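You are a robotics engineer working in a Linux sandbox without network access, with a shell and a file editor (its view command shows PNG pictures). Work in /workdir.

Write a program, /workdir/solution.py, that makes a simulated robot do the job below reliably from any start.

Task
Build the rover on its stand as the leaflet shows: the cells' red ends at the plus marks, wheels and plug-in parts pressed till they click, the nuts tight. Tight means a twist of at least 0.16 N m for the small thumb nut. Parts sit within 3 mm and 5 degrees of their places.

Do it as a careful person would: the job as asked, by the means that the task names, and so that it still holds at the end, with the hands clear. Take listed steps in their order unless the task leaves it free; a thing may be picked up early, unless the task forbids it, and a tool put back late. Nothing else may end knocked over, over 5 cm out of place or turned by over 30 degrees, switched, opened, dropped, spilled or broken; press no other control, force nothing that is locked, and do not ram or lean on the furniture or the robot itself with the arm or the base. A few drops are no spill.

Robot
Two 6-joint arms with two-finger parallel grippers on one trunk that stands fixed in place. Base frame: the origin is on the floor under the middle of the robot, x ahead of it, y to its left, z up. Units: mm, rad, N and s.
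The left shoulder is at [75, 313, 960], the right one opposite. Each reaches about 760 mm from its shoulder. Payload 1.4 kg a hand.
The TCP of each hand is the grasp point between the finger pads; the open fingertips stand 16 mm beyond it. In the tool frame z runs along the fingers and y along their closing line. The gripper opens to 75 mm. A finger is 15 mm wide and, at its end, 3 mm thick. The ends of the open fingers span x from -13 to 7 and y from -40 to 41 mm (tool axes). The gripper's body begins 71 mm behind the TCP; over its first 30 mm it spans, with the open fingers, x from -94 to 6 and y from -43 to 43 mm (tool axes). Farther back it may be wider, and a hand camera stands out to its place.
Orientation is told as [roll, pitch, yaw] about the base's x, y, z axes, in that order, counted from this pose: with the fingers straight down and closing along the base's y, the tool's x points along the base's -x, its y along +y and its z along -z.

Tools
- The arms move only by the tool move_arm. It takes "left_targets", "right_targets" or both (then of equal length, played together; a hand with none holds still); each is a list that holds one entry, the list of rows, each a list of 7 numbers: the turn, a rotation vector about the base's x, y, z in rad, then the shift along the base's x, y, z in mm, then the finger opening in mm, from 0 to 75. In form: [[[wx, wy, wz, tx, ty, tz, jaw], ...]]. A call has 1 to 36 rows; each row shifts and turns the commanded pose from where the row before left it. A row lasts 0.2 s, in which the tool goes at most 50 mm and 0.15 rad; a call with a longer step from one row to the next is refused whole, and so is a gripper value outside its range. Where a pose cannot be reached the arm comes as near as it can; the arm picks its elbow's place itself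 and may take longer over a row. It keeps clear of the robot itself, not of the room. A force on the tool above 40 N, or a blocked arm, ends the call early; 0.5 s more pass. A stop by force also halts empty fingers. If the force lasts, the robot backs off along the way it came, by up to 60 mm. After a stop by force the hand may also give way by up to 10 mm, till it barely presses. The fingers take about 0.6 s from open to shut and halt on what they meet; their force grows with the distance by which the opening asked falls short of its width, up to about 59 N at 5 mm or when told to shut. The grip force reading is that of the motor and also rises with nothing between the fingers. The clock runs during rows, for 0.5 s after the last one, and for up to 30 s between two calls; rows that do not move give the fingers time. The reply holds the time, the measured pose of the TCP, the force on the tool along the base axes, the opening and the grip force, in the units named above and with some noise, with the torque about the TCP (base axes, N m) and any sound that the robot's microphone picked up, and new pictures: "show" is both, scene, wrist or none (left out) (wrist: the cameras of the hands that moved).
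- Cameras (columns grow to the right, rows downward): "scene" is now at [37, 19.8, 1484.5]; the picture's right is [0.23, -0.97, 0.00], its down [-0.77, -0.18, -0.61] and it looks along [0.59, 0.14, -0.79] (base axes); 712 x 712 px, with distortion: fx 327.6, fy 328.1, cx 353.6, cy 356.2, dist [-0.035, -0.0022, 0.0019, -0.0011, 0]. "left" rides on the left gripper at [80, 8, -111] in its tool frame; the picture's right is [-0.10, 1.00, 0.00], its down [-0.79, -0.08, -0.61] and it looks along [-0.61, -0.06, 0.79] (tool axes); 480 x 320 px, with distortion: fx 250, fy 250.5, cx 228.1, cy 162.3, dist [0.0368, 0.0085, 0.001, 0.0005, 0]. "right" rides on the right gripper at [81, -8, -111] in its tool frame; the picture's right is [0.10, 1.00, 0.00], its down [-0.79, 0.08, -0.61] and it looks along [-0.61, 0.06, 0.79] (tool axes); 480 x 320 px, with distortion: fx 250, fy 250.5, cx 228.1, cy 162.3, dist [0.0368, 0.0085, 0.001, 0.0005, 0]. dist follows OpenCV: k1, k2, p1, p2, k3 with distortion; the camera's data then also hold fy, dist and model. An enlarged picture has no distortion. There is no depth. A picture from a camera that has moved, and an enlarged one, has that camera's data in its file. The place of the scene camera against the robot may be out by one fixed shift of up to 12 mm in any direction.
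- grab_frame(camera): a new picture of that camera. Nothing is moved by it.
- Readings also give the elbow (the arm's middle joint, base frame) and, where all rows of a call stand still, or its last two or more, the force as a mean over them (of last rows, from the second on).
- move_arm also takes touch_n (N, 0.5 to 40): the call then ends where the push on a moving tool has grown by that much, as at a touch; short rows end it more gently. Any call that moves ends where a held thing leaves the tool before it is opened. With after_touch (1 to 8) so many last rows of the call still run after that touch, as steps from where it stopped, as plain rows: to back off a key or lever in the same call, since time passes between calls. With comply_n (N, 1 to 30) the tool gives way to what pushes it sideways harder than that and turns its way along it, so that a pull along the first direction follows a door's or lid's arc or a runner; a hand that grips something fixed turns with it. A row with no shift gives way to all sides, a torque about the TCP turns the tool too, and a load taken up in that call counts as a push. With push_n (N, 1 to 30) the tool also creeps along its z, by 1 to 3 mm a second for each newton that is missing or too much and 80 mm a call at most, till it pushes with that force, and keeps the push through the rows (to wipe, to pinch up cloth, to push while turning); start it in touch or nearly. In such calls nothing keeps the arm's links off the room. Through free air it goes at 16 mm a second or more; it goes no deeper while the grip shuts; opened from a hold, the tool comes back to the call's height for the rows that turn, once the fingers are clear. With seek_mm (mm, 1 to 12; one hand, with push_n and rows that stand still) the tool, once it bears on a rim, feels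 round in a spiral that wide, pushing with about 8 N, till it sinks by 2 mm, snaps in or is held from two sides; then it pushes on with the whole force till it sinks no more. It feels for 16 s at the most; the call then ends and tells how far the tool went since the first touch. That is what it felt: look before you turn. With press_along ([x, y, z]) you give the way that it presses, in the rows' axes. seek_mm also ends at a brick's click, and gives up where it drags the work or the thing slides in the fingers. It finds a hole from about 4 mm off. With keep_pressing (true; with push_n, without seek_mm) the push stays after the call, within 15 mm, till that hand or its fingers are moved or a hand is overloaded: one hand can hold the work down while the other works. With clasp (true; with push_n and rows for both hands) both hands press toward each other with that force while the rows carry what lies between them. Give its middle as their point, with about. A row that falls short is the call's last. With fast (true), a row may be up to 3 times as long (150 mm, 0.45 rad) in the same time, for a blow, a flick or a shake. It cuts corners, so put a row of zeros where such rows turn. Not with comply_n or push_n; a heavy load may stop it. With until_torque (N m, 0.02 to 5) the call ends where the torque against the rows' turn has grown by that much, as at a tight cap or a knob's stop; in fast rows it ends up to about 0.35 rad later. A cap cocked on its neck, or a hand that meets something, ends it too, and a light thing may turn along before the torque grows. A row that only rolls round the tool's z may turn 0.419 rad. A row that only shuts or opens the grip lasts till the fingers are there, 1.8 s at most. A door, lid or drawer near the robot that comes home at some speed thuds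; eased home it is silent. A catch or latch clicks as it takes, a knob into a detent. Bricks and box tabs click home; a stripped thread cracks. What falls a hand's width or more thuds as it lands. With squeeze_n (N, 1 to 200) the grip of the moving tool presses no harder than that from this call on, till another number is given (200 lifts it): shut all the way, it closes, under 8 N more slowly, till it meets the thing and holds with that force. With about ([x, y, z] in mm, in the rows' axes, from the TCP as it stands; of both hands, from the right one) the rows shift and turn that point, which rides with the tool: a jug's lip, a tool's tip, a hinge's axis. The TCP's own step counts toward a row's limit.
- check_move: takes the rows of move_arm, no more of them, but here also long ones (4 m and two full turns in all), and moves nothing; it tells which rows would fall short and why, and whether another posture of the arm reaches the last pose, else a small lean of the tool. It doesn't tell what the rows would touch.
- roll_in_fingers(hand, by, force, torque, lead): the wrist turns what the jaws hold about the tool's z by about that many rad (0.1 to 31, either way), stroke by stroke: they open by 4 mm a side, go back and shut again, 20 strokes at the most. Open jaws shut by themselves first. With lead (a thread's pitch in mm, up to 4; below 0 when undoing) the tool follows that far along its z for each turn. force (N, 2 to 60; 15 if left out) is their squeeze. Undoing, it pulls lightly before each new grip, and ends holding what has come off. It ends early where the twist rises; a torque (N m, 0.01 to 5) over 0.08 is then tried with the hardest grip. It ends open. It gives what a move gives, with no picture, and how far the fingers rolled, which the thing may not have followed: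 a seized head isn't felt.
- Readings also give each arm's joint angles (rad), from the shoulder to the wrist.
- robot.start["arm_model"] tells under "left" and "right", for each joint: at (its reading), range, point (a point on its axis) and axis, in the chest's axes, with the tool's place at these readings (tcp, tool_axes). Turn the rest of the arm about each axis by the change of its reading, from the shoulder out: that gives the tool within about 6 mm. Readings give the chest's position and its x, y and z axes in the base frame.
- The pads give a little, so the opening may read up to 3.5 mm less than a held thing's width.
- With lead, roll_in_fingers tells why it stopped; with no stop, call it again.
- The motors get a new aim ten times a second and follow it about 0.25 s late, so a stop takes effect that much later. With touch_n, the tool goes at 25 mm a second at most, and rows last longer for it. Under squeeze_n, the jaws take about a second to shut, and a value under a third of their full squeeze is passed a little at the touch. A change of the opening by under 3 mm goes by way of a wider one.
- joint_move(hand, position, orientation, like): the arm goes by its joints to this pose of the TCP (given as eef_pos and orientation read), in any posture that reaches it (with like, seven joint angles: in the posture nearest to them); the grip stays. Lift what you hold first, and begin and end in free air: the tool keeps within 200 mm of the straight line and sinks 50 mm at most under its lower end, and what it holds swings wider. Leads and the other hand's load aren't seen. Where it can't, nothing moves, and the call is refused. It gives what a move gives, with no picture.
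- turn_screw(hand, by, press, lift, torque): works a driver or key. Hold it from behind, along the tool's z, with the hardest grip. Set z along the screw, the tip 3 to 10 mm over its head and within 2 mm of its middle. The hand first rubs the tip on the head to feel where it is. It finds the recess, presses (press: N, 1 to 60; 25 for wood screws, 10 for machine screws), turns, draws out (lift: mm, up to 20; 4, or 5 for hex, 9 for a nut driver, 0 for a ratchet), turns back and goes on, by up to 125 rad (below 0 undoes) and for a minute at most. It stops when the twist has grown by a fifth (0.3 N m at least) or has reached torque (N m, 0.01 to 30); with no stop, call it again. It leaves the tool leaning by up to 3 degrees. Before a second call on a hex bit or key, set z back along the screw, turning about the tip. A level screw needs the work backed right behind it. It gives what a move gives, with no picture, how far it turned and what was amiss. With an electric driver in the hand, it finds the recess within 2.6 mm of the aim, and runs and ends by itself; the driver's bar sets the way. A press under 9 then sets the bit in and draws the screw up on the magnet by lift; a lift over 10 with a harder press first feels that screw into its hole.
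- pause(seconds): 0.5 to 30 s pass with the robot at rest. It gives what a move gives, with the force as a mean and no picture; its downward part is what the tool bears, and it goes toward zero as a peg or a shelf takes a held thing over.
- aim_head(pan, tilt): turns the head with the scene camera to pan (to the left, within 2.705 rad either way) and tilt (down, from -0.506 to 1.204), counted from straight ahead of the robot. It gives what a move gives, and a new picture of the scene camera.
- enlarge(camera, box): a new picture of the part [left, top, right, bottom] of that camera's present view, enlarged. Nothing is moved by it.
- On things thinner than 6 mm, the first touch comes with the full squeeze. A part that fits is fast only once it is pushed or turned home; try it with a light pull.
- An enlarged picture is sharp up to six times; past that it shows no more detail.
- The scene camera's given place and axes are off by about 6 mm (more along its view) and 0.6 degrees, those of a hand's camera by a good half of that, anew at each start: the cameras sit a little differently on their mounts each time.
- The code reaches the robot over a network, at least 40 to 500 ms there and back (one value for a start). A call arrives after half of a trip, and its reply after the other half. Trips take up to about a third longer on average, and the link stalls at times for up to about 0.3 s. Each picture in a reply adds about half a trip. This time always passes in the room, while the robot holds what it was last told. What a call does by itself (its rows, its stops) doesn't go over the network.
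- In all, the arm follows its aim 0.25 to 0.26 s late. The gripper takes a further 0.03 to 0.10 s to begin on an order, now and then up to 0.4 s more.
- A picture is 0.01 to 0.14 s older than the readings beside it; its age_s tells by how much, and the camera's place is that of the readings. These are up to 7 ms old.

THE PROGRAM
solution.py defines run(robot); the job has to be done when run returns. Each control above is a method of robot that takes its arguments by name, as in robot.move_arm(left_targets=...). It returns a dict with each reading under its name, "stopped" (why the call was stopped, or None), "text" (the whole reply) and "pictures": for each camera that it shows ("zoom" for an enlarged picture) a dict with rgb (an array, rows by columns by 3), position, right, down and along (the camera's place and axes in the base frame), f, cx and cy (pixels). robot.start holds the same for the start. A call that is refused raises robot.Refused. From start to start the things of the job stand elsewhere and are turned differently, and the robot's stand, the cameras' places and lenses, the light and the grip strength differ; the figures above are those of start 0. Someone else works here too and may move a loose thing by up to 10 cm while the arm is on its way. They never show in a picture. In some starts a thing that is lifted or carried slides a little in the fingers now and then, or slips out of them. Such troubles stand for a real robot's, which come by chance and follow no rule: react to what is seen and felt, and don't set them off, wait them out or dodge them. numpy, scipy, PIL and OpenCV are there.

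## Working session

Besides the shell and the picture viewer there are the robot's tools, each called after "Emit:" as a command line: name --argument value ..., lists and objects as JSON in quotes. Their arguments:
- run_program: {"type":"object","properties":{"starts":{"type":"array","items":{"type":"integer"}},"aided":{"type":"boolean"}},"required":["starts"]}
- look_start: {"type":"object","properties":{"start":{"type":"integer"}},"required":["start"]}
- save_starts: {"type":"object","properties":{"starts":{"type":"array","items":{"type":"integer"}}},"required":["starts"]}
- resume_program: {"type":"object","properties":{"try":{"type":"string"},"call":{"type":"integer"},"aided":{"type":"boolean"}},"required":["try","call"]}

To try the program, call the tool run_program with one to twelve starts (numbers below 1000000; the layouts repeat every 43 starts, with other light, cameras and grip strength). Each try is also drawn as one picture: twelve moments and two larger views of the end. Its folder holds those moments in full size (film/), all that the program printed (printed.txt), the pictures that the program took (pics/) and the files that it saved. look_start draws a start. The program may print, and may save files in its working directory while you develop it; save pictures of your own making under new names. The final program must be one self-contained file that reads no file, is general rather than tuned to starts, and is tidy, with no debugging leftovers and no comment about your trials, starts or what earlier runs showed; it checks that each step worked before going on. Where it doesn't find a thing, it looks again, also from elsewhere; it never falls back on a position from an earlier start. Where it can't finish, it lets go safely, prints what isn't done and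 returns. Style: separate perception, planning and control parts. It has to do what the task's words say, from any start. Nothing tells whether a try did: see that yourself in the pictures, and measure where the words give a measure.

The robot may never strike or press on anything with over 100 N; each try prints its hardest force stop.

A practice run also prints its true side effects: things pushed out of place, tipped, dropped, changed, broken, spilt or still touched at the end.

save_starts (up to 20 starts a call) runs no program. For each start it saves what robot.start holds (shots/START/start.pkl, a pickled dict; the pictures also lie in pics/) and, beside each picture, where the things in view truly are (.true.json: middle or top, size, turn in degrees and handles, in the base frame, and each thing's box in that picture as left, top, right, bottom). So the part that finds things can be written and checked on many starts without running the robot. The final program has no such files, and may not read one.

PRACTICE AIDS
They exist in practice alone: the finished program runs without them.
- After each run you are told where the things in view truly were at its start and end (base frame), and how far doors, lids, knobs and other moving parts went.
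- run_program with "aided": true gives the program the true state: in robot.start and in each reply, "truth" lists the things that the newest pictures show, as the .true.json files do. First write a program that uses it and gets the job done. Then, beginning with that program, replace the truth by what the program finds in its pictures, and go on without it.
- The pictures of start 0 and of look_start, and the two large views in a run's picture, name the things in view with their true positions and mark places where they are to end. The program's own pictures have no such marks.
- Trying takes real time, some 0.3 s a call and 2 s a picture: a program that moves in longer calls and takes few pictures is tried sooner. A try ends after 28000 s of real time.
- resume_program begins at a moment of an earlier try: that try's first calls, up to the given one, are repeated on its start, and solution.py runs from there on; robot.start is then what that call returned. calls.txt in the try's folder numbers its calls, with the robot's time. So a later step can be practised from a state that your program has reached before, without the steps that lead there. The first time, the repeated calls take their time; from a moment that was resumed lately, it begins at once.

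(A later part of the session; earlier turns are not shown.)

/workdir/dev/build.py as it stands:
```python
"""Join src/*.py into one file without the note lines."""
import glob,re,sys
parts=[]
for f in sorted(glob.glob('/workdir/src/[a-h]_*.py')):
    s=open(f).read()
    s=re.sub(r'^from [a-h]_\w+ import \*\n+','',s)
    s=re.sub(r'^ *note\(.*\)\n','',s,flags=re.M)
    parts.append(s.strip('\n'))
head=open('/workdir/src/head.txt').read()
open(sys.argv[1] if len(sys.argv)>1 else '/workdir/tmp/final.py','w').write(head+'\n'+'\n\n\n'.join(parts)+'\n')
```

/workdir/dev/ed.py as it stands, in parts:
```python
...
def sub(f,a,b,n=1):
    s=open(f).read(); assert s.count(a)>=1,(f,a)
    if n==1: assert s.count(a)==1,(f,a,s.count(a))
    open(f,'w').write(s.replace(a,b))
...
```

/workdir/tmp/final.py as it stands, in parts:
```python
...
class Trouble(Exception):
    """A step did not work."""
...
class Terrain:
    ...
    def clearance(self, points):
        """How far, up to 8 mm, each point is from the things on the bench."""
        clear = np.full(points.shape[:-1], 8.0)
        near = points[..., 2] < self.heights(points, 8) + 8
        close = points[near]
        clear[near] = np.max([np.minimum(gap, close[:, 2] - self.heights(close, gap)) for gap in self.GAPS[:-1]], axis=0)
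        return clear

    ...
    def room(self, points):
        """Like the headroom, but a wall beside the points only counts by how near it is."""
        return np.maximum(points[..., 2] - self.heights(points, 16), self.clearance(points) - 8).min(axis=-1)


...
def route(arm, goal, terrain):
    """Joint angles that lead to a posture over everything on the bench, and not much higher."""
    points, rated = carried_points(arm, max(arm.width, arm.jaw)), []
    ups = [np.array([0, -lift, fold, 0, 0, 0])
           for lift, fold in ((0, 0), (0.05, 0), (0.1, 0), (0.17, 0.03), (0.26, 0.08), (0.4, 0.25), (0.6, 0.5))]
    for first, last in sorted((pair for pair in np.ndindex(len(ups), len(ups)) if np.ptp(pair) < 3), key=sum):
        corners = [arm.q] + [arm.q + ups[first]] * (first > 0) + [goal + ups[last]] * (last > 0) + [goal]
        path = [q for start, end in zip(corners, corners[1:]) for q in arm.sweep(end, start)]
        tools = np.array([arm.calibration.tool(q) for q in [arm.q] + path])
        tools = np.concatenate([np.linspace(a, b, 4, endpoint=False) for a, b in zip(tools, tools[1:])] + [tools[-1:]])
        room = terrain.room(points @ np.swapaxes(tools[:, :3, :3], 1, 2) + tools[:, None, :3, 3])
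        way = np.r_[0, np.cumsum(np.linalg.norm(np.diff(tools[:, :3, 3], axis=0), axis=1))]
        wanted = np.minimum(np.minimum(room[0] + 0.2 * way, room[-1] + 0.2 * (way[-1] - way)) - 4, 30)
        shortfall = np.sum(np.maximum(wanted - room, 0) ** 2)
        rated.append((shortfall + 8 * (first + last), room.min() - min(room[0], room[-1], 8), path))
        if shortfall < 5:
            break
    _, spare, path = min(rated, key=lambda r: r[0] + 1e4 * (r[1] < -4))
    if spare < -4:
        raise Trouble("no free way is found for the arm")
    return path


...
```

```bash
cd /workdir && grep -n "\.room(" src/*.py; python3 - <<'EOF'
import sys; sys.path.insert(0,'dev')
from ed import *
sub(G,"self.clearance(points) - 8).min(axis=-1)","self.clearance(points) - 4).min(axis=-1)")
sub(G,"""        rated.append((shortfall + 8 * (first + last), room.min() - min(room[0], room[-1], 8), path))
        if shortfall < 5:
            break
    _, spare, path = min(rated, key=lambda r: r[0] + 1e4 * (r[1] < -4))
    if spare < -4:
        raise Trouble("no free way is found for the arm")
    return path
""","""        if room.min() >= min(room[0], room[-1], 8) - 4:
            rated.append((shortfall + 8 * (first + last), path))
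            if shortfall < 5:
                break
    if not rated:
        raise Trouble("no free way is found for the arm")
    return min(rated, key=lambda r: r[0])[1]
""")
EOF
python3 tmp/t_rt.py | grep "^ok\|^no free"; cat src/e_arm.py
```

```text
src/g_plan.py:495:        room = terrain.room(points @ np.swapaxes(tools[:, :3, :3], 1, 2) + tools[:, None, :3, 3])
ok
ok
from d_bench import *


# ======================================================================
# The arms: kinematics, and what the hand cameras teach about their errors
# ======================================================================

class Linkage:
    """The six joints of one arm, as its motors reckon them."""

    SHOULDER, UPPER_ARM, FOREARM, WRIST, TOOL = 20.0, 264.0, (-60.0, 0, 245.0), 74.0, (44.0, 0, 166.3)

    def __init__(self, start, name):
        model = start["arm_model"][name]
        self.sign = 1 if name == "right" else -1
        self.ranges = np.array([r for r in model["range"] if r[1] > r[0]])
        self.base = np.array(start["chest position"]) + [*model["point"][0][:2], 0]

    def chain(self, q):
        """The tool's pose, and a point on each joint's axis with that axis."""
        place, R, points, axes = self.base, np.eye(3), [], []
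        for angle, axis, link in zip(q, (self.sign * Z, Y, Y, Y, self.sign * X, Y),
                                     (self.SHOULDER * X, self.UPPER_ARM * Z, self.FOREARM, self.WRIST * Z, 0 * Z, 0 * Z)):
            points.append(place)
            axes.append(R @ axis)
            R = R @ (rot_x if axis[0] else rot_y if axis[1] else rot_z)(angle * axis.sum())
            place = place + R @ link
        R = R @ rot_x(-self.sign * np.pi / 2)
        return pose(place + R @ self.TOOL, R), np.array(points), np.array(axes)

    def tool(self, q):
        return self.chain(q)[0]

    def joints(self, T):
        """The joint angles for one pose or an array of them; a pose out of reach gives a straight elbow."""
        s, R = self.sign, T[..., :3, :3]
        x, y, z = np.moveaxis(T[..., :3, 3] - R @ self.TOOL - self.base, -1, 0)
        swing = np.arctan2(y, x)
        M = R @ rot_x(s * np.pi / 2)
        c, n = np.cos(swing)[..., None], np.sin(swing)[..., None]
        outward, sideways = c * M[..., 0, :] + n * M[..., 1, :], c * M[..., 1, :] - n * M[..., 0, :]
        slope = np.arctan2(s * outward[..., 1], s * M[..., 2, 1]) % (2 * np.pi)
        out, up = np.hypot(x, y) - self.SHOULDER - self.WRIST * np.sin(slope), z - self.WRIST * np.cos(slope)
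        a, b = self.UPPER_ARM, length(self.FOREARM)
        bend = np.arccos(np.clip((out ** 2 + up ** 2 - a * a - b * b) / (2 * a * b), -1, 1))
        lift = np.arctan2(out, up) - np.arctan2(b * np.sin(bend), a + b * np.cos(bend))
        elbow = bend + self.straight_elbow()
        return np.stack([s * swing, lift, elbow, slope - lift - elbow, np.arccos(np.clip(sideways[..., 1], -1, 1)),
                         np.arctan2(s * sideways[..., 0], -s * sideways[..., 2])], axis=-1)

    def straight_elbow(self):
        return np.arctan2(-self.FOREARM[0], self.FOREARM[2])


class Calibration:
    """A Kalman filter for where the tool truly is on the bench, given the motors' angles.

    Its state: joint offsets, the joints' sag per N m, the base's turn and shift, and a local turn and
    shift of the tool, which fades as the tool moves on.
    """

    OFFSET, SAG, BASE, LOCAL = (slice(k, k + 6) for k in (0, 6, 12, 18))
    DEVIATION = np.r_[np.radians([0.8, 0.8, 0.8, 2.5, 2.5, 2.8, 0.2, 0.2, 0.2, 1, 1, 1, 0.7, 0.7, 0.7]), 10, 10, 12,
                      np.radians([0.25] * 3), [1.2] * 3]
    MASSES = np.array([0, 0.8, 0.6, 0.4, 0.4, 1.0])

    def __init__(self, linkage):
        self.linkage, self.last = linkage, None
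        self.state, self.doubt = np.zeros(24), np.diag(self.DEVIATION ** 2)

    def loads(self, q):
        """The torque of the arm's weight about each joint."""
        T, points, axes = self.linkage.chain(q)
        middles = (points + np.vstack([points[1:], T[:3, 3]])) / 2
        return np.array([np.cross(self.MASSES[j:] @ (middles[j:] - points[j]), -9.81e-3 * Z) @ axes[j] for j in range(6)])

    def bent(self, q):
        return self.state[self.OFFSET] + self.state[self.SAG] * self.loads(q)

    def base(self):
        return nudged(pose(self.linkage.base), self.state[self.BASE]) @ pose(-self.linkage.base)

    def tool(self, q):
        return nudged(self.base() @ self.linkage.tool(q + self.bent(q)), self.state[self.LOCAL])

    def joints(self, T):
        """The motor angles that bring the tool to one pose, or to each of an array of poses."""
        T = np.array(T)
        T[..., :3, :3] = turn(-self.state[self.LOCAL][:3]) @ T[..., :3, :3]
        T[..., :3, 3] -= self.state[self.LOCAL][3:]
        q = self.linkage.joints(inverse(self.base()) @ T)
        if q.ndim == 1:
            return q - self.bent(q - self.bent(q))
        return q - self.bent(np.array([0, 0.6, 1.2, 1.1, 1.57, 0]))

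    def arrive(self, q):
        """Let the local error fade by the way that the tool has come."""
        T = self.linkage.tool(q)
        if self.last is not None:
            step = difference(T, self.last)
            fade = np.ones(24)
            fade[self.LOCAL] = np.exp(-(length(step[3:]) + 200 * length(step[:3]) + 8) / 200)
            self.state = self.state * fade
            self.doubt = self.doubt * np.outer(fade, fade) + np.diag((1 - fade ** 2) * self.DEVIATION ** 2)
        self.last = T

    def loosen(self, times):
        """Allow for a local error some times larger than is usual."""
        self.doubt = self.doubt + np.diag(np.r_[np.zeros(18), times * self.DEVIATION[self.LOCAL]] ** 2)

    def effects(self, q, place):
        """How each number of the state turns and shifts a frame that the tool carries at a place."""
        T, points, axes = self.linkage.chain(q + self.bent(q))
        base = self.base()
        points, axes = apply(base, points), axes @ base[:3, :3].T
        joints = np.c_[axes, np.cross(axes, place - points)].T
        rigid = [np.block([[np.eye(3), np.zeros((3, 3))], [np.cross(np.eye(3), place - about).T, np.eye(3)]])
                 for about in (points[0], apply(base, T[:3, 3]))]
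        return np.hstack([joints, joints * self.loads(q), *rigid])

    def spread(self, q, place):
        effects = self.effects(q, place)
        return effects @ self.doubt @ effects.T

    def learn(self, q, mount, seen, doubt):
        """Take in where a fit, begun from this filter's own guess, has found the camera."""
        before, prior = self.state.copy(), self.doubt
        for _ in range(3):
            camera = self.tool(q) @ mount
            effects = self.effects(q, camera[:3, 3])
            expected = effects @ prior @ effects.T
            gain = prior @ effects.T @ np.linalg.inv(expected)
            self.state = before + gain @ (difference(seen, camera) + effects @ (self.state - before))
        gained = np.linalg.inv(doubt) - np.linalg.inv(expected) + np.diag([1e2] * 3 + [1e-3] * 3)
        noise = 3 * np.linalg.inv(gained) + spread(0.1, 0.3)
        self.doubt = prior - prior @ effects.T @ np.linalg.inv(expected + noise) @ effects @ prior


# ======================================================================
# Control: moving an arm against the friction in its joints
# ======================================================================

class Slip(Exception):
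    """A part has slipped in the fingers or out of them."""


class Arm:
    """One arm with its gripper. Poses are true poses of the tool on the bench.

    load is the part that it holds, and hold that part's pose in the tool frame. Friction lets each joint trail
    its aim by up to a play; aim is reckoned from the rows sent and drawn toward what the readings tell.
    shunned lists tool poses that have not worked, each with a cost.
    """

    PLAY = np.array([2.6, 7.5, 3.0, 3.2, 3.4, 2.7]) / 1000
    STIFFNESS = np.array([80, 80, 80, 10, 10, 10]) * 1000.0
    LONGEST_CALL = 36

    def __init__(self, robot, name):
        self.robot, self.name = robot, name
        self.linkage = Linkage(robot.start, name)
        self.calibration = Calibration(self.linkage)
        self.load = self.hold = self.held_width = self.halt = None
        self.jaw, self.sounds, self.shunned = WIDEST_JAW, [], []
        self.read(robot.start)
        self.aim = self.target = self.q
        self.unsure = 3.0
        self.mount = inverse(self.linkage.tool(self.q)) @ View(robot.start["pictures"][name]).reported

    def read(self, reply):
        self.sounds += re.findall(r"\w+", " ".join(re.findall(r"heard:(.*)", reply["text"])))
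        if self.name + "_eef_pos" in reply:
            axes = Rotation.from_euler("xyz", reply[self.name + "_orientation"]).as_matrix() @ np.diag([-1.0, 1, -1])
            self.q = self.linkage.joints(pose(reply[self.name + "_eef_pos"], axes))
            self.width = reply[self.name + "_gripper_width"]

    @property
    def pose(self):
        return self.calibration.tool(self.q)

    def stops(self):
        """The least and the greatest motor angles; a joint's offset brings one of its stops nearer."""
        offsets = self.calibration.state[Calibration.OFFSET]
        return self.linkage.ranges[:, 0] - np.minimum(offsets, 0), self.linkage.ranges[:, 1] - np.maximum(offsets, 0)

    def within_reach(self, q):
        """The nearest posture within the stops; the free joints make up for those at a stop, above all in the tool's height."""
        low, high = self.stops() + np.array([[0.012], [-0.012]])
        low[2] = self.linkage.straight_elbow() + 0.15
        near, weights = np.clip(q, low, high), np.array([100, 100, 100, 1, 1, 3])
        for _ in range(3 * np.any(near != q)):
            tool, free = self.calibration.tool(near), (near > low) & (near < high)
            effects = self.calibration.effects(near, tool[:3, 3])[:, :6] * free * weights[:, None]
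            miss = weights * difference(self.calibration.tool(q), tool)
            near = np.clip(near + np.linalg.solve(effects.T @ effects + 30 ** 2 * np.eye(6), effects.T @ miss), low, high)
        return near

    def margin(self, q):
        """How far, in rad, a posture keeps from the joints' stops and, in like measure, from singular postures."""
        low, high = self.stops()
        spare = (Linkage.UPPER_ARM + length(Linkage.FOREARM)) * (1 - np.cos((q[..., 2] - self.linkage.straight_elbow()) / 2))
        return np.min([np.minimum(q - low, high - q).min(axis=-1), spare / 130, (np.sin(q[..., 4]) - 0.35) / 2], axis=0)

    def levers(self, q, point, way):
        """The torque in each joint, in N mm, for each newton that the hand exerts at a point."""
        return way @ self.calibration.effects(q, point)[3:, :6]

    def bearing(self, tool, point, force):
        """The aim with which the arm, if it is held up at a tool pose, exerts a force at a point and nothing else."""
        q = self.calibration.joints(tool)
        return q + self.levers(q, point, force) / self.STIFFNESS

    def softness(self, point, way):
        """By how many millimetres the hand gives at a point for each newton."""
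        return np.sum(self.levers(self.q, point, way) ** 2 / self.STIFFNESS)

    def send(self, rows, **options):
        """Play some rows; tell whether they ran to their end, and else note why not in halt."""
        for k in range(0, len(rows), self.LONGEST_CALL):
            call = [[float(v) for v in (*row, self.jaw)] for row in rows[k:k + self.LONGEST_CALL]]
            reply = self.robot.move_arm(**{self.name + "_targets": [call]}, show="none", **options)
            self.read(reply)
            self.halt = reply["stopped"] or ("the pose is out of reach" if "out of reach" in reply["text"] else None)
            if self.halt:
                self.aim, self.unsure = self.q, 3.0
            if self.load is not None and self.width < self.held_width - 5:
                self.aim, self.unsure = self.q, 3.0
                raise Slip(f"the {self.load.kind.name} has slipped")
            if self.halt:
                return False
        return True

    def follow(self, path, pause=0, rest=0, free=True, **options):
        """Lead the joints through a path, each one's aim ahead of it by its play, with still rows before and after."""
        path, rows = np.array([self.q, *map(self.within_reach, path)]), []
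        leads = self.PLAY * np.tanh((path - path[np.maximum(np.arange(len(path)) - 4, 0)]) / 0.002)
        last, self.target = self.linkage.tool(self.aim), path[-1]
        for q in (path + leads)[1:]:
            aim = self.linkage.tool(q)
            step = difference(aim, last)
            n = int(max(length(step[:3]) / 0.147, length(step[3:]) / 48)) + 1
            rows += [step / n] * n
            last, self.aim = aim, q
        if not self.send([np.zeros(6)] * pause + rows + [np.zeros(6)] * rest, **options):
            return False
        self.unsure += 0.1 + 4 * length(self.q - path[0])
        if free:
            self.take_stock()
        return True

    def take_stock(self):
        """In free air, the way by which the arm has missed its target tells how its aim lies."""
        self.aim = self.aim + (self.q - self.target) * self.unsure / (1 + self.unsure)
        self.unsure /= 1 + self.unsure

    def move(self, path, **options):
        """Follow a path that has to run to its end."""
        if not self.follow(path, **options):
            raise Trouble(f"the {self.name} arm was stopped: {self.halt}")

    def line(self, goal, pace, start=None):
        """Joint angles along the straight way to a pose, pace mm apart."""
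        start = self.pose if start is None else start
        step = difference(goal, start)
        n = int(max(length(step[3:]), 150 * length(step[:3])) / pace) + 1
        return [self.calibration.joints(nudged(start, step * k / n)) for k in range(1, n + 1)]

    def sweep(self, goal, start=None):
        """Joint angles evenly spaced from one posture to another."""
        start = self.q if start is None else start
        n = int(np.max(np.abs(goal - start) * [13, 13, 9, 7, 7, 7])) + 1
        return list(np.linspace(start, goal, n + 1)[1:])

    def go(self, goal, pace, **options):
        self.move(self.line(goal, pace), **options)

    def settle(self, goal, way, within, tries=4):
        """Bring the tool near a pose in free air; a miss along one way counts for less."""
        for _ in range(tries):
            miss = difference(goal, self.pose)
            if length(miss[3:] - 0.6 * way * (way @ miss[3:])) < within and length(miss[:3]) < 0.012:
                return
            self.go(goal, 5)

    def grip(self, opening, squeeze=200, rest=0):
        self.jaw = float(np.clip(opening, 0, WIDEST_JAW))
        self.send([np.zeros(6)] * (1 + rest), squeeze_n=squeeze)

    def can_reach(self, tools):
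        """Ask the robot whether its own body lets the tool pass through some poses."""
        postures = [self.q] + [self.within_reach(self.calibration.joints(T)) for T in tools]
        path = [self.linkage.tool(q) for q in [*np.linspace(*postures[:2], 10), *postures[2:]]]
        rows = [[float(v) for v in (*difference(b, a), self.jaw)] for a, b in zip(path, path[1:])]
        text = self.robot.check_move(**{self.name + "_targets": [rows]})["text"]
        short = re.search(r"fall short: rows? ([\d, ]+)", text)
        return short is None or max(map(int, re.findall(r"\d+", short.group(1)))) < 9
```

```bash
cd /workdir && sed -n 90,460p src/g_plan.py
```

```text
class Grasps:
    """Ways to hold a kind of part: the tool's pose in the part's frame, the width and a cost for each.

    turns are the turns that map the part onto itself; those that turn it over cost a little.
    """

    def __init__(self, kind, tools, widths, costs):
        self.tools, self.widths, self.costs = np.array(tools), np.array(widths), np.array(costs)
        spins = [np.eye(3)] if kind.axis is None else [turn(kind.axis * a) for a in np.radians(np.arange(0, 360, 10))]
        self.turns = np.array([pose(axes=twin @ spin) for twin in kind.twins for spin in spins])
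        self.turn_costs = (0 if kind is SPACER else 0.8) * (np.arange(len(self.turns)) >= len(spins))


def keeps_off(kind, points):
    """Tell whether some points all lie outside a part."""
    points, planes = points[np.linalg.norm(points - kind.middle, axis=1) < kind.radius + 1], kind.shape.planes
    return np.maximum.reduceat(points @ planes[:, :3].T + planes[:, 3], [a for a, _ in kind.shape.face_ranges], axis=1).min(initial=1) > 0.2


@functools.cache
def grasps_of(kind):
    """All the grasps in which the fingers meet a part only with their pads; those that may catch a motor's corners cost more."""
    found = []
    for point, closing, width, cost in kind.pinches:
        skin = hand_points(width + 1.5)
        skin = skin[skin[:, 2] > -110]
        lengthwise = kind.axis is not None and abs(closing @ kind.axis) > 0.9
        start = -X if closing[2] > 0.9 else unit(np.cross(closing, np.cross(closing, Z)))
        pitches = np.radians(np.arange(-45, 46, 15) if lengthwise else np.arange(0, 360, 7.5))
        signs = (1, -1) if kind.axis is None or lengthwise else (1,)
        for pitch, sign, (bite, loss) in itertools.product(pitches, signs, kind.bites):
            along = turn(closing * pitch) @ start
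            tool = pose(point - bite * along, np.c_[np.cross(sign * closing, along), sign * closing, along])
            if keeps_off(kind, apply(tool, skin)):
                narrow = kind is MOTOR and not keeps_off(kind, apply(tool, np.vstack([skin - 3 * X, skin + 3 * X])))
                found.append((tool, width, cost + loss + 7 * narrow))
    return Grasps(kind, *zip(*found))


def posture_costs(arm, tools, entry=Z, fine=False):
    """Best are joints far from their stops, fingers that point down and close level, and a camera that looks down past the robot.

    For fine work it matters more that the camera looks down, since it tells distances along its view poorly.
    """
    costs = np.full(tools.shape[:-2], np.inf)
    downward = (tools[..., 2, 2] < -0.5) & (np.abs(tools[..., 2, 1]) < 0.65)
    T = tools[downward]
    away = T.copy()
    away[:, :3, 3] += 20 * entry + 45 * Z
    q = arm.calibration.joints(T)
    margin = np.minimum(arm.margin(q), arm.margin(arm.calibration.joints(away)))
    view, place, to_camera = -(T[:, 2, :3] @ arm.mount[:3, 2]), T[:, :3, 3], T[:, :3, :3] @ arm.mount[:3, 3]
    passing = place + to_camera * np.clip((PLATE_TOP - place[:, 2:]) / np.maximum(to_camera[:, 2:], 1), 0, 1)
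    hidden = np.clip((PLATE_FRONT + 25 - passing[:, 0]) / 15, 0, 1) * (np.abs(passing[:, 1]) < PLATE_SIDE)
    cost = (0.9 * np.maximum(0.18 / np.maximum(margin, 0.03) - 1, 0) + 4 * np.maximum(q[:, 2] - 2.5, 0) + 1.5 * (1 + T[:, 2, 2])
            + 6 * T[:, 2, 1] ** 2 + 4.5 * np.maximum(0.6 - view, 0) + fine * np.interp(view, (-0.3, 0.2, 0.5), (16, 3, 0)) + 6 * hidden)
    for tool, loss in arm.shunned:
        unlike = (3 - np.sum(T[:, :3, :3] * tool[:3, :3], axis=(1, 2))) / 0.1 + np.sum((place - tool[:3, 3]) ** 2, axis=1) / 20 ** 2
        cost += loss * np.exp(-unlike)
    costs[downward] = np.where(margin > 0.03, cost, np.inf)
    return costs


def crowding(tools, openings, terrain):
    """A cost for how near the hand comes to things at each of some poses; the robot keeps a wide-open hand off its plate."""
    costs = np.zeros(len(tools))
    for k in range(0, len(tools), 100):
        turns, places = np.swapaxes(tools[k:k + 100, :3, :3], 1, 2), tools[k:k + 100, None, :3, 3]
        share = (terrain.clearance(hand_points(openings[k:k + 100]) @ turns + places) / hand_skin()[2]).min(axis=1, initial=1)
        costs[k:k + 100] = np.where(share > 0.3, 6 * (1 - share) ** 2, np.inf)
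        if places[..., 0].min() < PLATE_FRONT + 150:
            x, y, z = np.moveaxis(hand_points(WIDEST_JAW) @ turns + places, -1, 0)
            beside = (z > PLATE_BOTTOM - 8) & (z < PLATE_TOP - 20) & (np.abs(y) < PLATE_SIDE + 10)
            costs[k:k + 100] += 0.25 * (beside * (PLATE_FRONT + 20 - x)).max(axis=1, initial=0)
    return costs


def snagging(tools, widths, terrain):
    """A cost for how near the ends of the shut fingers come to things at each of some poses."""
    ends = hand_points(widths)[:, hand_skin()[0][:, 2] > -20] @ np.swapaxes(tools[:, :3, :3], 1, 2) + tools[:, None, :3, 3]
    return np.interp((ends[..., 2] - terrain.heights(ends, 1)).min(axis=1), (-1.5, 0, 1.2), (10, 2.5, 0))


class Stance:
    """The best way for one arm to have each grasp on a part at one pose.

    It is worked out lazily: costs holds lower bounds until work_out has been called for a grasp.
    plays: by how much the fingers may open beyond the part's width, each with a cost.
    """

    TAKING, RELEASING = ((12, 0.0), (8, 0.3), (5, 1.8)), ((14, 0.0), (8.4, 0.05), (5.6, 0.2), (3.5, 0.6))

    def __init__(self, arm, grasps, at, terrain, entry=Z, releasing=False):
        self.arm, self.grasps, self.terrain, self.entry = arm, grasps, terrain, entry
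        self.plays = self.RELEASING if releasing else self.TAKING
        self.turned = at @ grasps.turns
        self.postures = posture_costs(arm, self.turned[None] @ grasps.tools[:, None], entry, releasing) + grasps.turn_costs
        self.costs = self.postures.min(axis=1)
        self.done = ~np.isfinite(self.costs)
        self.spins, self.openings = np.zeros(len(self.costs), int), np.zeros(len(self.costs))

    def work_out(self, chosen):
        chosen = chosen[~self.done[chosen]]
        self.costs[chosen], self.done[chosen] = np.inf, True
        for spins, (play, loss) in itertools.product(np.argsort(self.postures[chosen], axis=1).T, self.plays):
            hopeful = self.postures[chosen, spins] + loss < self.costs[chosen] - 0.1
            if hopeful.any():
                k, spin = chosen[hopeful], spins[hopeful]
                tools, widths = self.turned[spin] @ self.grasps.tools[k], self.grasps.widths[k]
                opening = np.minimum(widths + play, WIDEST_JAW)
                costs = self.postures[k, spin] + loss + crowding(tools, opening, self.terrain) + snagging(tools, widths, self.terrain)
                better = costs < self.costs[k]
                self.costs[k[better]], self.openings[k[better]], self.spins[k[better]] = costs[better], opening[better], spin[better]


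def cheapest(stances):
    """The cost and the number of the grasp that serves best in all of some stances."""
    while True:
        costs = stances[0].grasps.costs + sum(s.costs for s in stances)
        order = np.argsort(costs)
        if not np.isfinite(costs[order[0]]) or all(s.done[order[0]] for s in stances):
            return costs[order[0]], order[0]
        for stance in stances:
            stance.work_out(order[~stance.done[order] & np.isfinite(costs[order])][:12])


class Carry:
    """The cheapest way to take a part from one pose to another with one grasp, given a stance for each arm at both.

    engaged tells that the part may have entered its seat, and spot how far beside the goal that is being sought.
    turn is the first turn that a nut is to get there.
    """

    def __init__(self, takes, leaves):
        (self.cost, k), take, leave = min(((cheapest(pair), *pair) for pair in zip(takes, leaves)), key=lambda c: c[0][0])
        self.arm, self.entry, self.grasp, self.width = take.arm, leave.entry, take.grasps.tools[k], take.grasps.widths[k]
        self.start, self.opening, self.take_cost = take.turned[take.spins[k]], take.openings[k], take.costs[k]
        self.goal, self.release = leave.turned[leave.spins[k]], leave.openings[k]
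        self.part, self.seat, self.engaged, self.spot, self.turn = None, None, False, np.zeros(2), 0.0

    def across(self):
        """Two directions square to the way in."""
        first = unit(X - self.entry * self.entry[0])
        return np.array([first, np.cross(self.entry, first)])

    def tool(self, way, aside=(0, 0), spin=0.0):
        """The tool's pose when the part is some way short of its goal, and maybe a little aside and spun."""
        shift = way * self.entry + (self.spot + aside) @ self.across()
        return nudged(self.goal, np.r_[spin * self.entry, shift]) @ inverse(self.arm.hold)

    def spots(self, pace):
        """Where to seek the seat; sight is least sure along the camera's view."""
        x, y = unit(self.across() @ (self.goal - self.arm.pose @ self.arm.mount)[:3, 3])
        return pace * np.array([(0, 0), (1, 0), (-1, 0), (0, 1), (0, -1), (2, 0), (-2, 0), (0, 0)]) @ [[x, y], [-y, x]]

    def bearing(self, way, force, aside=(0, 0), spin=0.0):
        """The aim with which the part, if it is held up at that pose, is pressed toward its goal."""
        tool = self.tool(way, aside, spin)
        return self.arm.bearing(tool, (tool @ self.arm.hold)[:3, 3], -force * self.entry)

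    def gentle_force(self):
        return 6.0 / self.arm.softness(self.goal[:3, 3], self.entry)

    def shun(self, loss):
        self.arm.shunned += [(self.start @ self.grasp, loss), (self.goal @ self.grasp, loss)]

    def way_left(self):
        return (self.arm.pose @ self.arm.hold - self.goal)[:3, 3] @ self.entry

    def aside(self):
        """How far the part is beside its way in."""
        return self.across() @ (self.arm.pose @ self.arm.hold - self.goal)[:3, 3] - self.spot


class Stroke:
    """The best clockwise turn that an arm can give a nut on its post with one of some grasps.

    drift is by how much the arm's reckoning has strayed from the post at the end of the turn.
    """

    STEP, LONGEST, OPENING = np.radians(5), 32, 32.0

    def __init__(self, arm, at, tools, losses, terrain):
        spins = np.array([at @ pose(axes=rot_z(-a)) for a in np.arange(72) * self.STEP])
        tools, losses = tools[(at @ tools)[:, 2, 2] < -0.5], losses[(at @ tools)[:, 2, 2] < -0.5]
        T = spins[None] @ tools[:, None]
        costs = posture_costs(arm, T)
        open_ = costs < 3.5
        cramped = crowding(T[open_], np.full(open_.sum(), self.OPENING), terrain)
        costs[open_] += np.where(cramped < 1.5, cramped, np.inf)
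        costs[~open_] = np.inf
        worst = np.maximum.accumulate([np.roll(costs, -n, axis=1) for n in range(self.LONGEST + 1)])
        totals = 0.5 * worst + losses[:, None] + 30 / (np.arange(self.LONGEST + 1)[:, None, None] + 0.5)
        self.arm, self.cost, self.drift = arm, totals.min(initial=np.inf), np.zeros(3)
        if np.isfinite(self.cost):
            n, k, spin = np.unravel_index(totals.argmin(), totals.shape)
            self.angle, self.start, self.grasp = n * self.STEP, spins[spin], tools[k]

    def tool(self, angle, height):
        """The tool's pose when it has turned by an angle, with the nut at some height over its seat."""
        return shifted(self.start, height * Z + self.drift * angle / self.angle) @ pose(axes=rot_z(-angle)) @ self.grasp

    def height(self, nut):
        return (nut.pose - self.start)[2, 3]

    def path(self, angles, heights, pace, force=0.0):
        n = int(abs(angles[1] - angles[0]) / pace) + 1
        return [self.arm.bearing(self.tool(*at), self.start[:3, 3], -force * Z)
                for at in np.linspace(*np.transpose([angles, heights]), n + 1)[1:]]


class Planner:
    """Chooses the next carry for a seat: straight there if it can, else to a better place on the bench."""

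    REGRASP = 4.0

    def __init__(self, bench, arms):
        self.bench, self.arms = bench, arms
        self.scan_shifts = itertools.cycle([(0, 0), (60, 100), (-40, 50), (90, -40)])

    def stances(self, kind, at, terrain, **options):
        return [Stance(arm, grasps_of(kind), at, terrain, **options) for arm in self.arms]

    def next_carry(self, seat):
        kind, chassis = seat.kind, self.bench.chassis.pose
        takes = {p: self.stances(kind, p.pose, Terrain(self.bench, [p])) for p in self.bench.loose(kind)}
        parts = [p for p, stances in takes.items() if any(np.isfinite(cheapest([s])[0]) for s in stances)]
        if not parts:
            raise Trouble(f"no hand can get at the {kind.name}")
        takes = [takes[p] for p in parts]
        seats = [s for s in STEPS[STEPS.index(seat):] if s.kind is kind and self.bench.mounted(s) is None][:len(parts)]
        terrain = Terrain(self.bench, parts)
        leaves = [self.stances(kind, chassis @ s.pose, terrain, entry=chassis[:3, :3] @ s.entry, releasing=True) for s in seats]
        carries = [[Carry(take, leave) for take in takes] for leave in leaves]
        order = min(itertools.permutations(range(len(parts)), len(seats)), key=lambda order: 0.01 * self.way(parts[order[0]], seat)
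                    * (kind is not SPACER) + sum(min(row[k].cost, 12) for row, k in zip(carries, order)))
        k = next((k for k in order if self.way(parts[k], seat) < 15), order[0])
        carry = carries[0][k]
        carry.seat = seat
        least = min(cheapest([s])[0] for s in leaves[0]) + min(cheapest([s])[0] for s in takes[k])
        if not np.isfinite(least):
            raise Trouble(f"no hand can get at the place of the {kind.name}")
        if carry.cost > least + self.REGRASP:
            carry = min(carry, self.detour(parts[k], takes[k], leaves[0]), key=lambda c: c.cost)
        if not np.isfinite(carry.cost):
            raise Trouble(f"no way is found to bring the {kind.name} to its place")
        carry.part = parts[k]
        return carry

    def way(self, part, seat):
        return length(part.pose[:3, 3] - (self.bench.chassis.pose @ seat.pose)[:3, 3])

    def free_places(self, part, terrain):
        """Level places with room round them, in easy reach of the left, both or the right arm."""
        bench, room = self.bench, part.kind.radius + 14
        x0, y0 = bench.chassis.pose[:2, 3]
        spots = np.array([(x, y, 0) for x in np.arange(bench.front + room + 10, x0 + 130, 10) for y in np.arange(y0 - 480, y0 + 480, 10)])
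        ring = np.array([(r * np.cos(a), r * np.sin(a), 0) for r in np.linspace(0, room, 5) for a in np.arange(12) * np.pi / 6])
        heights = terrain.heights(spots[:, None] + ring, 5)
        spots[:, 2] = heights.max(axis=1)
        spots = spots[(np.ptp(heights, axis=1) < 1) & (spots[:, 2] < bench.level + BOARD_HEIGHT + 1)]
        cramped = np.clip(terrain.heights(spots[:, None] + 3 * ring, 16) - spots[:, 2:], 0, 40).mean(axis=1)
        return [spots[np.argmin(np.hypot(spots[:, 0] - 400, spots[:, 1] - y) + 8 * cramped)] for y in (260, 0, -260)] if len(spots) else []

    def resting_poses(self, part, terrain):
        """Poses in which a part can be put down at the free places."""
        kind = part.kind
        for place, rest in itertools.product(self.free_places(part, terrain), resting_turns(kind)):
            upright = kind.axis is not None and abs(rest[2] @ kind.axis) > 0.99
            if rest[2, 2] > 0.99 or kind is SPACER or part.pose[2, 2] < 0.8:
                for yaw in [0] if upright else np.radians(np.arange(0, 180 if kind in (WHEEL, SPACER) else 360, 45)):
                    axes = rot_z(yaw) @ rest
                    yield pose(place - axes @ kind.middle - Z * ((kind.shape.points - kind.middle) @ axes[2]).min(), axes)

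    def detour(self, part, takes, leaves):
        """The first carry of the cheapest chain that rests the part on its way, once if that will do."""
        terrain = Terrain(self.bench, [part])
        stops = [self.stances(part.kind, at, terrain) for at in self.resting_poses(part, terrain)
                 if not is_near(turned_like(part.kind, at, part.pose), part.pose, 15, 15)]
        carries = [Carry(takes, stop) for stop in stops]
        first = np.array([c.cost for c in carries]) + self.REGRASP
        onward = np.array([Carry(stop, leaves).cost for stop in stops])
        if len(stops) and (first + onward).min() > first.min() + onward.min() + 1.5 * self.REGRASP:
            for stance in itertools.chain(*stops):
                stance.work_out(np.arange(len(stance.costs)))
            costs = np.array([np.concatenate([s.costs + s.grasps.costs / 2 for s in stop]) for stop in stops])
            for _ in range(3):
                onward = np.minimum(onward, (costs + (costs + onward[:, None]).min(axis=0)).min(axis=1) + self.REGRASP)
        for carry, total in zip(carries, first + onward):
            carry.cost = total
        return min(carries, key=lambda c: c.cost, default=Carry(takes, leaves))

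    def confirm(self, carry):
        """Tell whether a carry is still good, now that its part has been seen from near."""
        part = carry.part
        tool = part.pose @ carry.grasp
        cost = posture_costs(carry.arm, tool[None]) + crowding(tool[None], np.array([carry.opening]), Terrain(self.bench, [part]))
        return is_near(tool, carry.start @ carry.grasp, 15, 17) and cost[0] < carry.take_cost + 1.5

    def way_in(self, part, seat):
        """How far a part that has entered a seat has still to go; infinite if it lies elsewhere."""
        goal, entry = self.bench.chassis.pose @ seat.pose, self.bench.chassis.pose[:3, :3] @ seat.entry
        at = turned_like(part.kind, part.pose, goal)
        way = np.clip((at - goal)[:3, 3] @ entry, 0, part.kind.depth)
        return way if is_near(at, shifted(goal, way * entry), 2.5, 6) else np.inf

    def held(self, arm):
        return Grasps(arm.load.kind, [inverse(arm.hold)], [arm.held_width + 0.5], [0])

    def adjust(self, carry):
        """Bring a carry into line with how its part sits in the fingers; tell whether it can still be done."""
        arm = carry.arm
        stance = Stance(arm, self.held(arm), carry.goal, Terrain(self.bench, [arm.load]), carry.entry, releasing=True)
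        if np.isfinite(cheapest([stance])[0]):
            carry.goal, carry.release = stance.turned[stance.spins[0]], stance.openings[0]
            return True
        return is_near(carry.tool(0), carry.goal @ carry.grasp, 3.5, 4)

    def set_down(self, carry):
        """Turn a carry into one that rests its part on the bench; tell whether a place is found."""
        arm = carry.arm
        terrain = Terrain(self.bench, [arm.load])
        stances = [Stance(arm, self.held(arm), at, terrain) for at in self.resting_poses(arm.load, terrain)]
        stance = min(stances, key=lambda s: cheapest([s])[0], default=None)
        if stance is None or not np.isfinite(stance.costs[0]):
            return False
        carry.seat, carry.entry, carry.goal, carry.release = None, Z, stance.turned[stance.spins[0]], stance.openings[0]
        return True

    def first_turn(self, carry):
        """Spin the goal of a nut so that the hand can go on to turn it, and note by which angle it can."""
        arm = carry.arm
        at, terrain = self.bench.chassis.pose @ carry.seat.pose, Terrain(self.bench, [arm.load])
        stroke = Stroke(arm, at, inverse(arm.hold)[None], np.zeros(1), terrain)
        usable = np.isfinite(stroke.cost) and stroke.angle > 0.3
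        carry.goal, carry.turn = (stroke.start, stroke.angle) if usable else (carry.goal, 0.0)

    def stroke(self, nut):
        at, terrain, grasps = self.bench.chassis.pose @ nut.seat.pose, Terrain(self.bench, [nut]), grasps_of(NUT)
        firm = grasps.costs < 0.8
        stroke = min((Stroke(arm, at, grasps.tools[firm], grasps.costs[firm], terrain) for arm in self.arms), key=lambda s: s.cost)
        if not np.isfinite(stroke.cost) or stroke.angle < 0.3:
            raise Trouble("no hand can turn the nut")
        return stroke

    def practice_postures(self, arm):
        """Unlike postures over the bench, each with an opening, in which an arm can learn its errors."""
        side = -arm.linkage.sign
        for x, y, z, roll, pitch, opening in ((-130, 90, 130, 0, 0.15, 75), (-60, 170, 110, 0.9, 0.1, 45), (-70, 60, 90, -0.7, 0.45, 30)):
            place = self.bench.chassis.pose[:3, 3] + (x, side * y, z)
            out = place[:2] - arm.linkage.base[:2]
            axes = rot_z(np.arctan2(out[1], out[0])) @ rot_y(np.pi - pitch) @ rot_z(side * roll)
            while arm.margin(arm.calibration.joints(pose(place, axes))) < 0.1 and length(place[:2] - arm.linkage.base[:2]) > 300:
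                place[:2] -= 10 * unit(out)
            yield arm.calibration.joints(pose(place, axes)), opening

    def lookout(self, place):
        """The arm and the tool pose that serve best to look at a place from above, or None."""
        terrain, rated = Terrain(self.bench), []
        axes = [pose(axes=rot_z(yaw) @ rot_y(np.pi + lean) @ rot_z(roll))
                for yaw, lean, roll in itertools.product(np.arange(12) * np.pi / 6, (0, 0.3, 0.6), np.arange(12) * np.pi / 6)]
        for arm in self.arms:
            tools = pose(place) @ np.array(axes) @ pose(-apply(arm.mount, (0, -50, 250)))
            costs = posture_costs(arm, tools) + 3 * tools[:, 2, :3] @ arm.mount[:3, 2]
            rated += [(costs[k], arm, tools[k]) for k in np.argsort(costs)[:40]
                      if np.isfinite(costs[k]) and terrain.headroom(apply(tools[k], hand_points(WIDEST_JAW))) > 25]
        return min(rated, key=lambda r: r[0])[1:] if rated else None

    def scan_places(self, near):
```

```bash
cd /workdir && cat dev/rig.py; python3 dev/build.py && python3 dev/lint.py | grep -v "unused local\|in top" | head -50; cat src/head.txt
```

```text
"""Development harness: call log and data for offline overlays."""
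import sys,os,pickle,time,re,builtins,traceback
from h_work import *
import h_work, f_eyes
class TimeUp(BaseException): pass
class Logged:
    limit=1e9
    def __init__(s,robot): s.r=robot; s.start=robot.start; s.Refused=robot.Refused; s.n=0; s.t=0; s.pic=3
    def __getattr__(s,name):
        f=getattr(s.r,name)
        def call(**k):
            if time.time()-T0>s.limit: raise TimeUp()
            r=f(**k); s.n+=1; s.t=r.get('t',s.t); s.pic+=len(r.get('pictures') or ())
            if name in('move_arm','pause'):
                a='left' if 'left_targets' in k else 'right'; rows=np.array(k.get(a+'_targets',[[[0]*7]])[0])
                TRACE.write(f"{s.n} t{s.t} {a[0]} rows {len(rows)} sum {np.round(rows[:,:6].sum(0),2).tolist()} jaw {rows[-1,6]:.0f} pos {r.get(a+'_eef_pos')} ori {r.get(a+'_orientation')} F {r.get(a+'_wrist_force')} w {r.get(a+'_gripper_width')}\n"); TRACE.flush()
            known=r'^(t|stops so far|\w+ joints allow a turn.*|left_\S+|right_\S+|left_joint angles|right_joint angles|left_mean force|right_mean force|chest position|chest axes|head pan, tilt):'
            extra=[l for l in r['text'].split('\n') if l.strip() and not re.match(known,l) and 'every row is in reach' not in l] if name not in('grab_frame','enlarge','aim_head') else []
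            t=' | '.join(extra).replace('the force on the tool changed by as much as was asked; the commanded pose now lies on the row\'s line, as far along as the tool got','touch').replace('; the commanded pose is now the measured one','')
            if extra or r.get('stopped'): LOG.write(f"   [{s.n} {name} {({a:b for a,b in k.items() if 'targets' not in a and a not in('show','squeeze_n')}) or ''}] {t[:400]}\n"); LOG.flush()
            return r
        return call
def fmt(x):
    if isinstance(x,Carry):
        c=x; a,b=c.start@c.grasp,c.goal@c.grasp; d=lambda T:(int(np.degrees(np.arccos(min(1,-T[2,2])))),int(np.degrees(np.arcsin(T[2,1]))),int(np.degrees(np.arcsin(-T[2,:3]@c.arm.mount[:3,2]))),round(float(c.arm.margin(c.arm.calibration.joints(T))),2))
        return f"{c.arm.name} cost {c.cost:.1f} w{c.width:.0f} +{c.opening-c.width:.0f} +{c.release-c.width:.0f} {d(a)} {d(b)} from {c.start[:3,3].round()}"+('' if c.seat else f' -> {c.goal[:3,3].round()}')
    if isinstance(x,np.ndarray):
        if x.shape==(6,): return '<'+' '.join(f'{v:.1f}' for v in np.degrees(x[:3]))+' | '+' '.join(f'{v:.1f}' for v in x[3:])+'>'
        return '['+' '.join(f'{v:.1f}' for v in x.ravel())+']'
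    if isinstance(x,list): return '['+' '.join(map(fmt,x))+']'
    return f'{x:.2f}' if isinstance(x,(float,np.floating)) else str(x)
ROBOT=None; LOG=None; T0=time.time()
def note(*a): LOG.write(f'{ROBOT.n} '+' '.join(map(fmt,a))+'\n'); LOG.flush()
def stamp(label): note('===',label,'t',int(ROBOT.t),'cpu',int(time.process_time()),'real',int(time.time()-T0))
def state(bench):
    return dict(chassis=bench.chassis.pose,front=bench.front,trays=[([t.shape for t in TRAYS].index(b.shape),b.pose) for b in bench.trays],
                obstacles=[b.shape.solids[0].points for b in bench.obstacles],parts=[(p.kind.name,p.pose,p.seat and p.seat.name,p.level,p.rough) for p in bench.parts])
def install(robot):
    global ROBOT,LOG,TRACE
    TRACE=open('trace.txt','w')
    ROBOT=Logged(robot); LOG=open('log.txt','w'); data=open('looks.pkl','wb')
    for m in list(sys.modules.values()):
        if getattr(m,'__file__',None) and m.__file__.startswith('/workdir/src'): m.note=note; m.print=lambda *a: note('!!',*a)
    def dump(**k): pickle.dump(dict(n=ROBOT.n,pic=ROBOT.pic,**k),data); data.flush()
    place,fit,plan=Sight.place_camera,Sight.fit,Planner.next_carry
    def place_camera(self,*a):
        arm=self.arm; before=dict(guess=arm.pose@arm.mount,expected=arm.calibration.spread(arm.q,(arm.pose@arm.mount)[:3,3]))
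        ok=place(self,*a)
        dump(what='look',arm=arm.name,q=arm.q,ok=ok,mount=arm.mount,width=arm.width,camera=arm.pose@arm.mount,views=len(self.views),bench=state(self.bench),
             part=self.bench.parts.index(self.part) if self.part in self.bench.parts else None,hold=arm.hold if arm.load is not None else None,**before)
        return ok
    def logged_fit(self,at,*a,**k):
        b=fit(self,at,*a,**k); dump(what='fit',start=at,pose=b.pose,support=b.support,count=b.count); return b
    def next_carry(self,seat):
        dump(what='plan',seat=seat.name,bench=state(self.bench),arms=[(a.q,a.mount,a.calibration.state,a.shunned) for a in self.arms]); return plan(self,seat)
    Sight.place_camera,Sight.fit,Planner.next_carry=place_camera,logged_fit,next_carry
    return ROBOT
def drive(robot,steps,upto=1e9):
    robot=install(robot); robot.limit=upto
    try:
        b=Builder(robot); stamp('surveyed'); b.prepare(); stamp('prepared'); failed=0
        for k in steps:
            try: ok=b.mount(STEPS[k])
            except Exception:
                ok=False; LOG.write(traceback.format_exc()); print(traceback.format_exc()[-300:]); b.hands.recover(b.carry)
            stamp(STEPS[k].name+(' OK' if ok else ' FAILED'))
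            if not ok: print('failed',STEPS[k].name); failed+=1
            if failed: break
        b.stand_clear(); stamp('end')
    except TimeUp: stamp('time up')
    except Exception: LOG.write(traceback.format_exc()); print(traceback.format_exc()[-600:])
unknown attrs {'pause'}
never used set()
long lines 26
"""Builds the line-following rover on its stand, step by step as the leaflet shows.

Perception fits the edges of the kit's known shapes to the pictures of the head's and the hands' cameras, and learns from
the same fits where each hand truly is. Planning picks the hand, the grasp and the way for each part from a map of the
bench. Control plays these moves and checks each one by sight, feel or sound before it goes on.
"""
```

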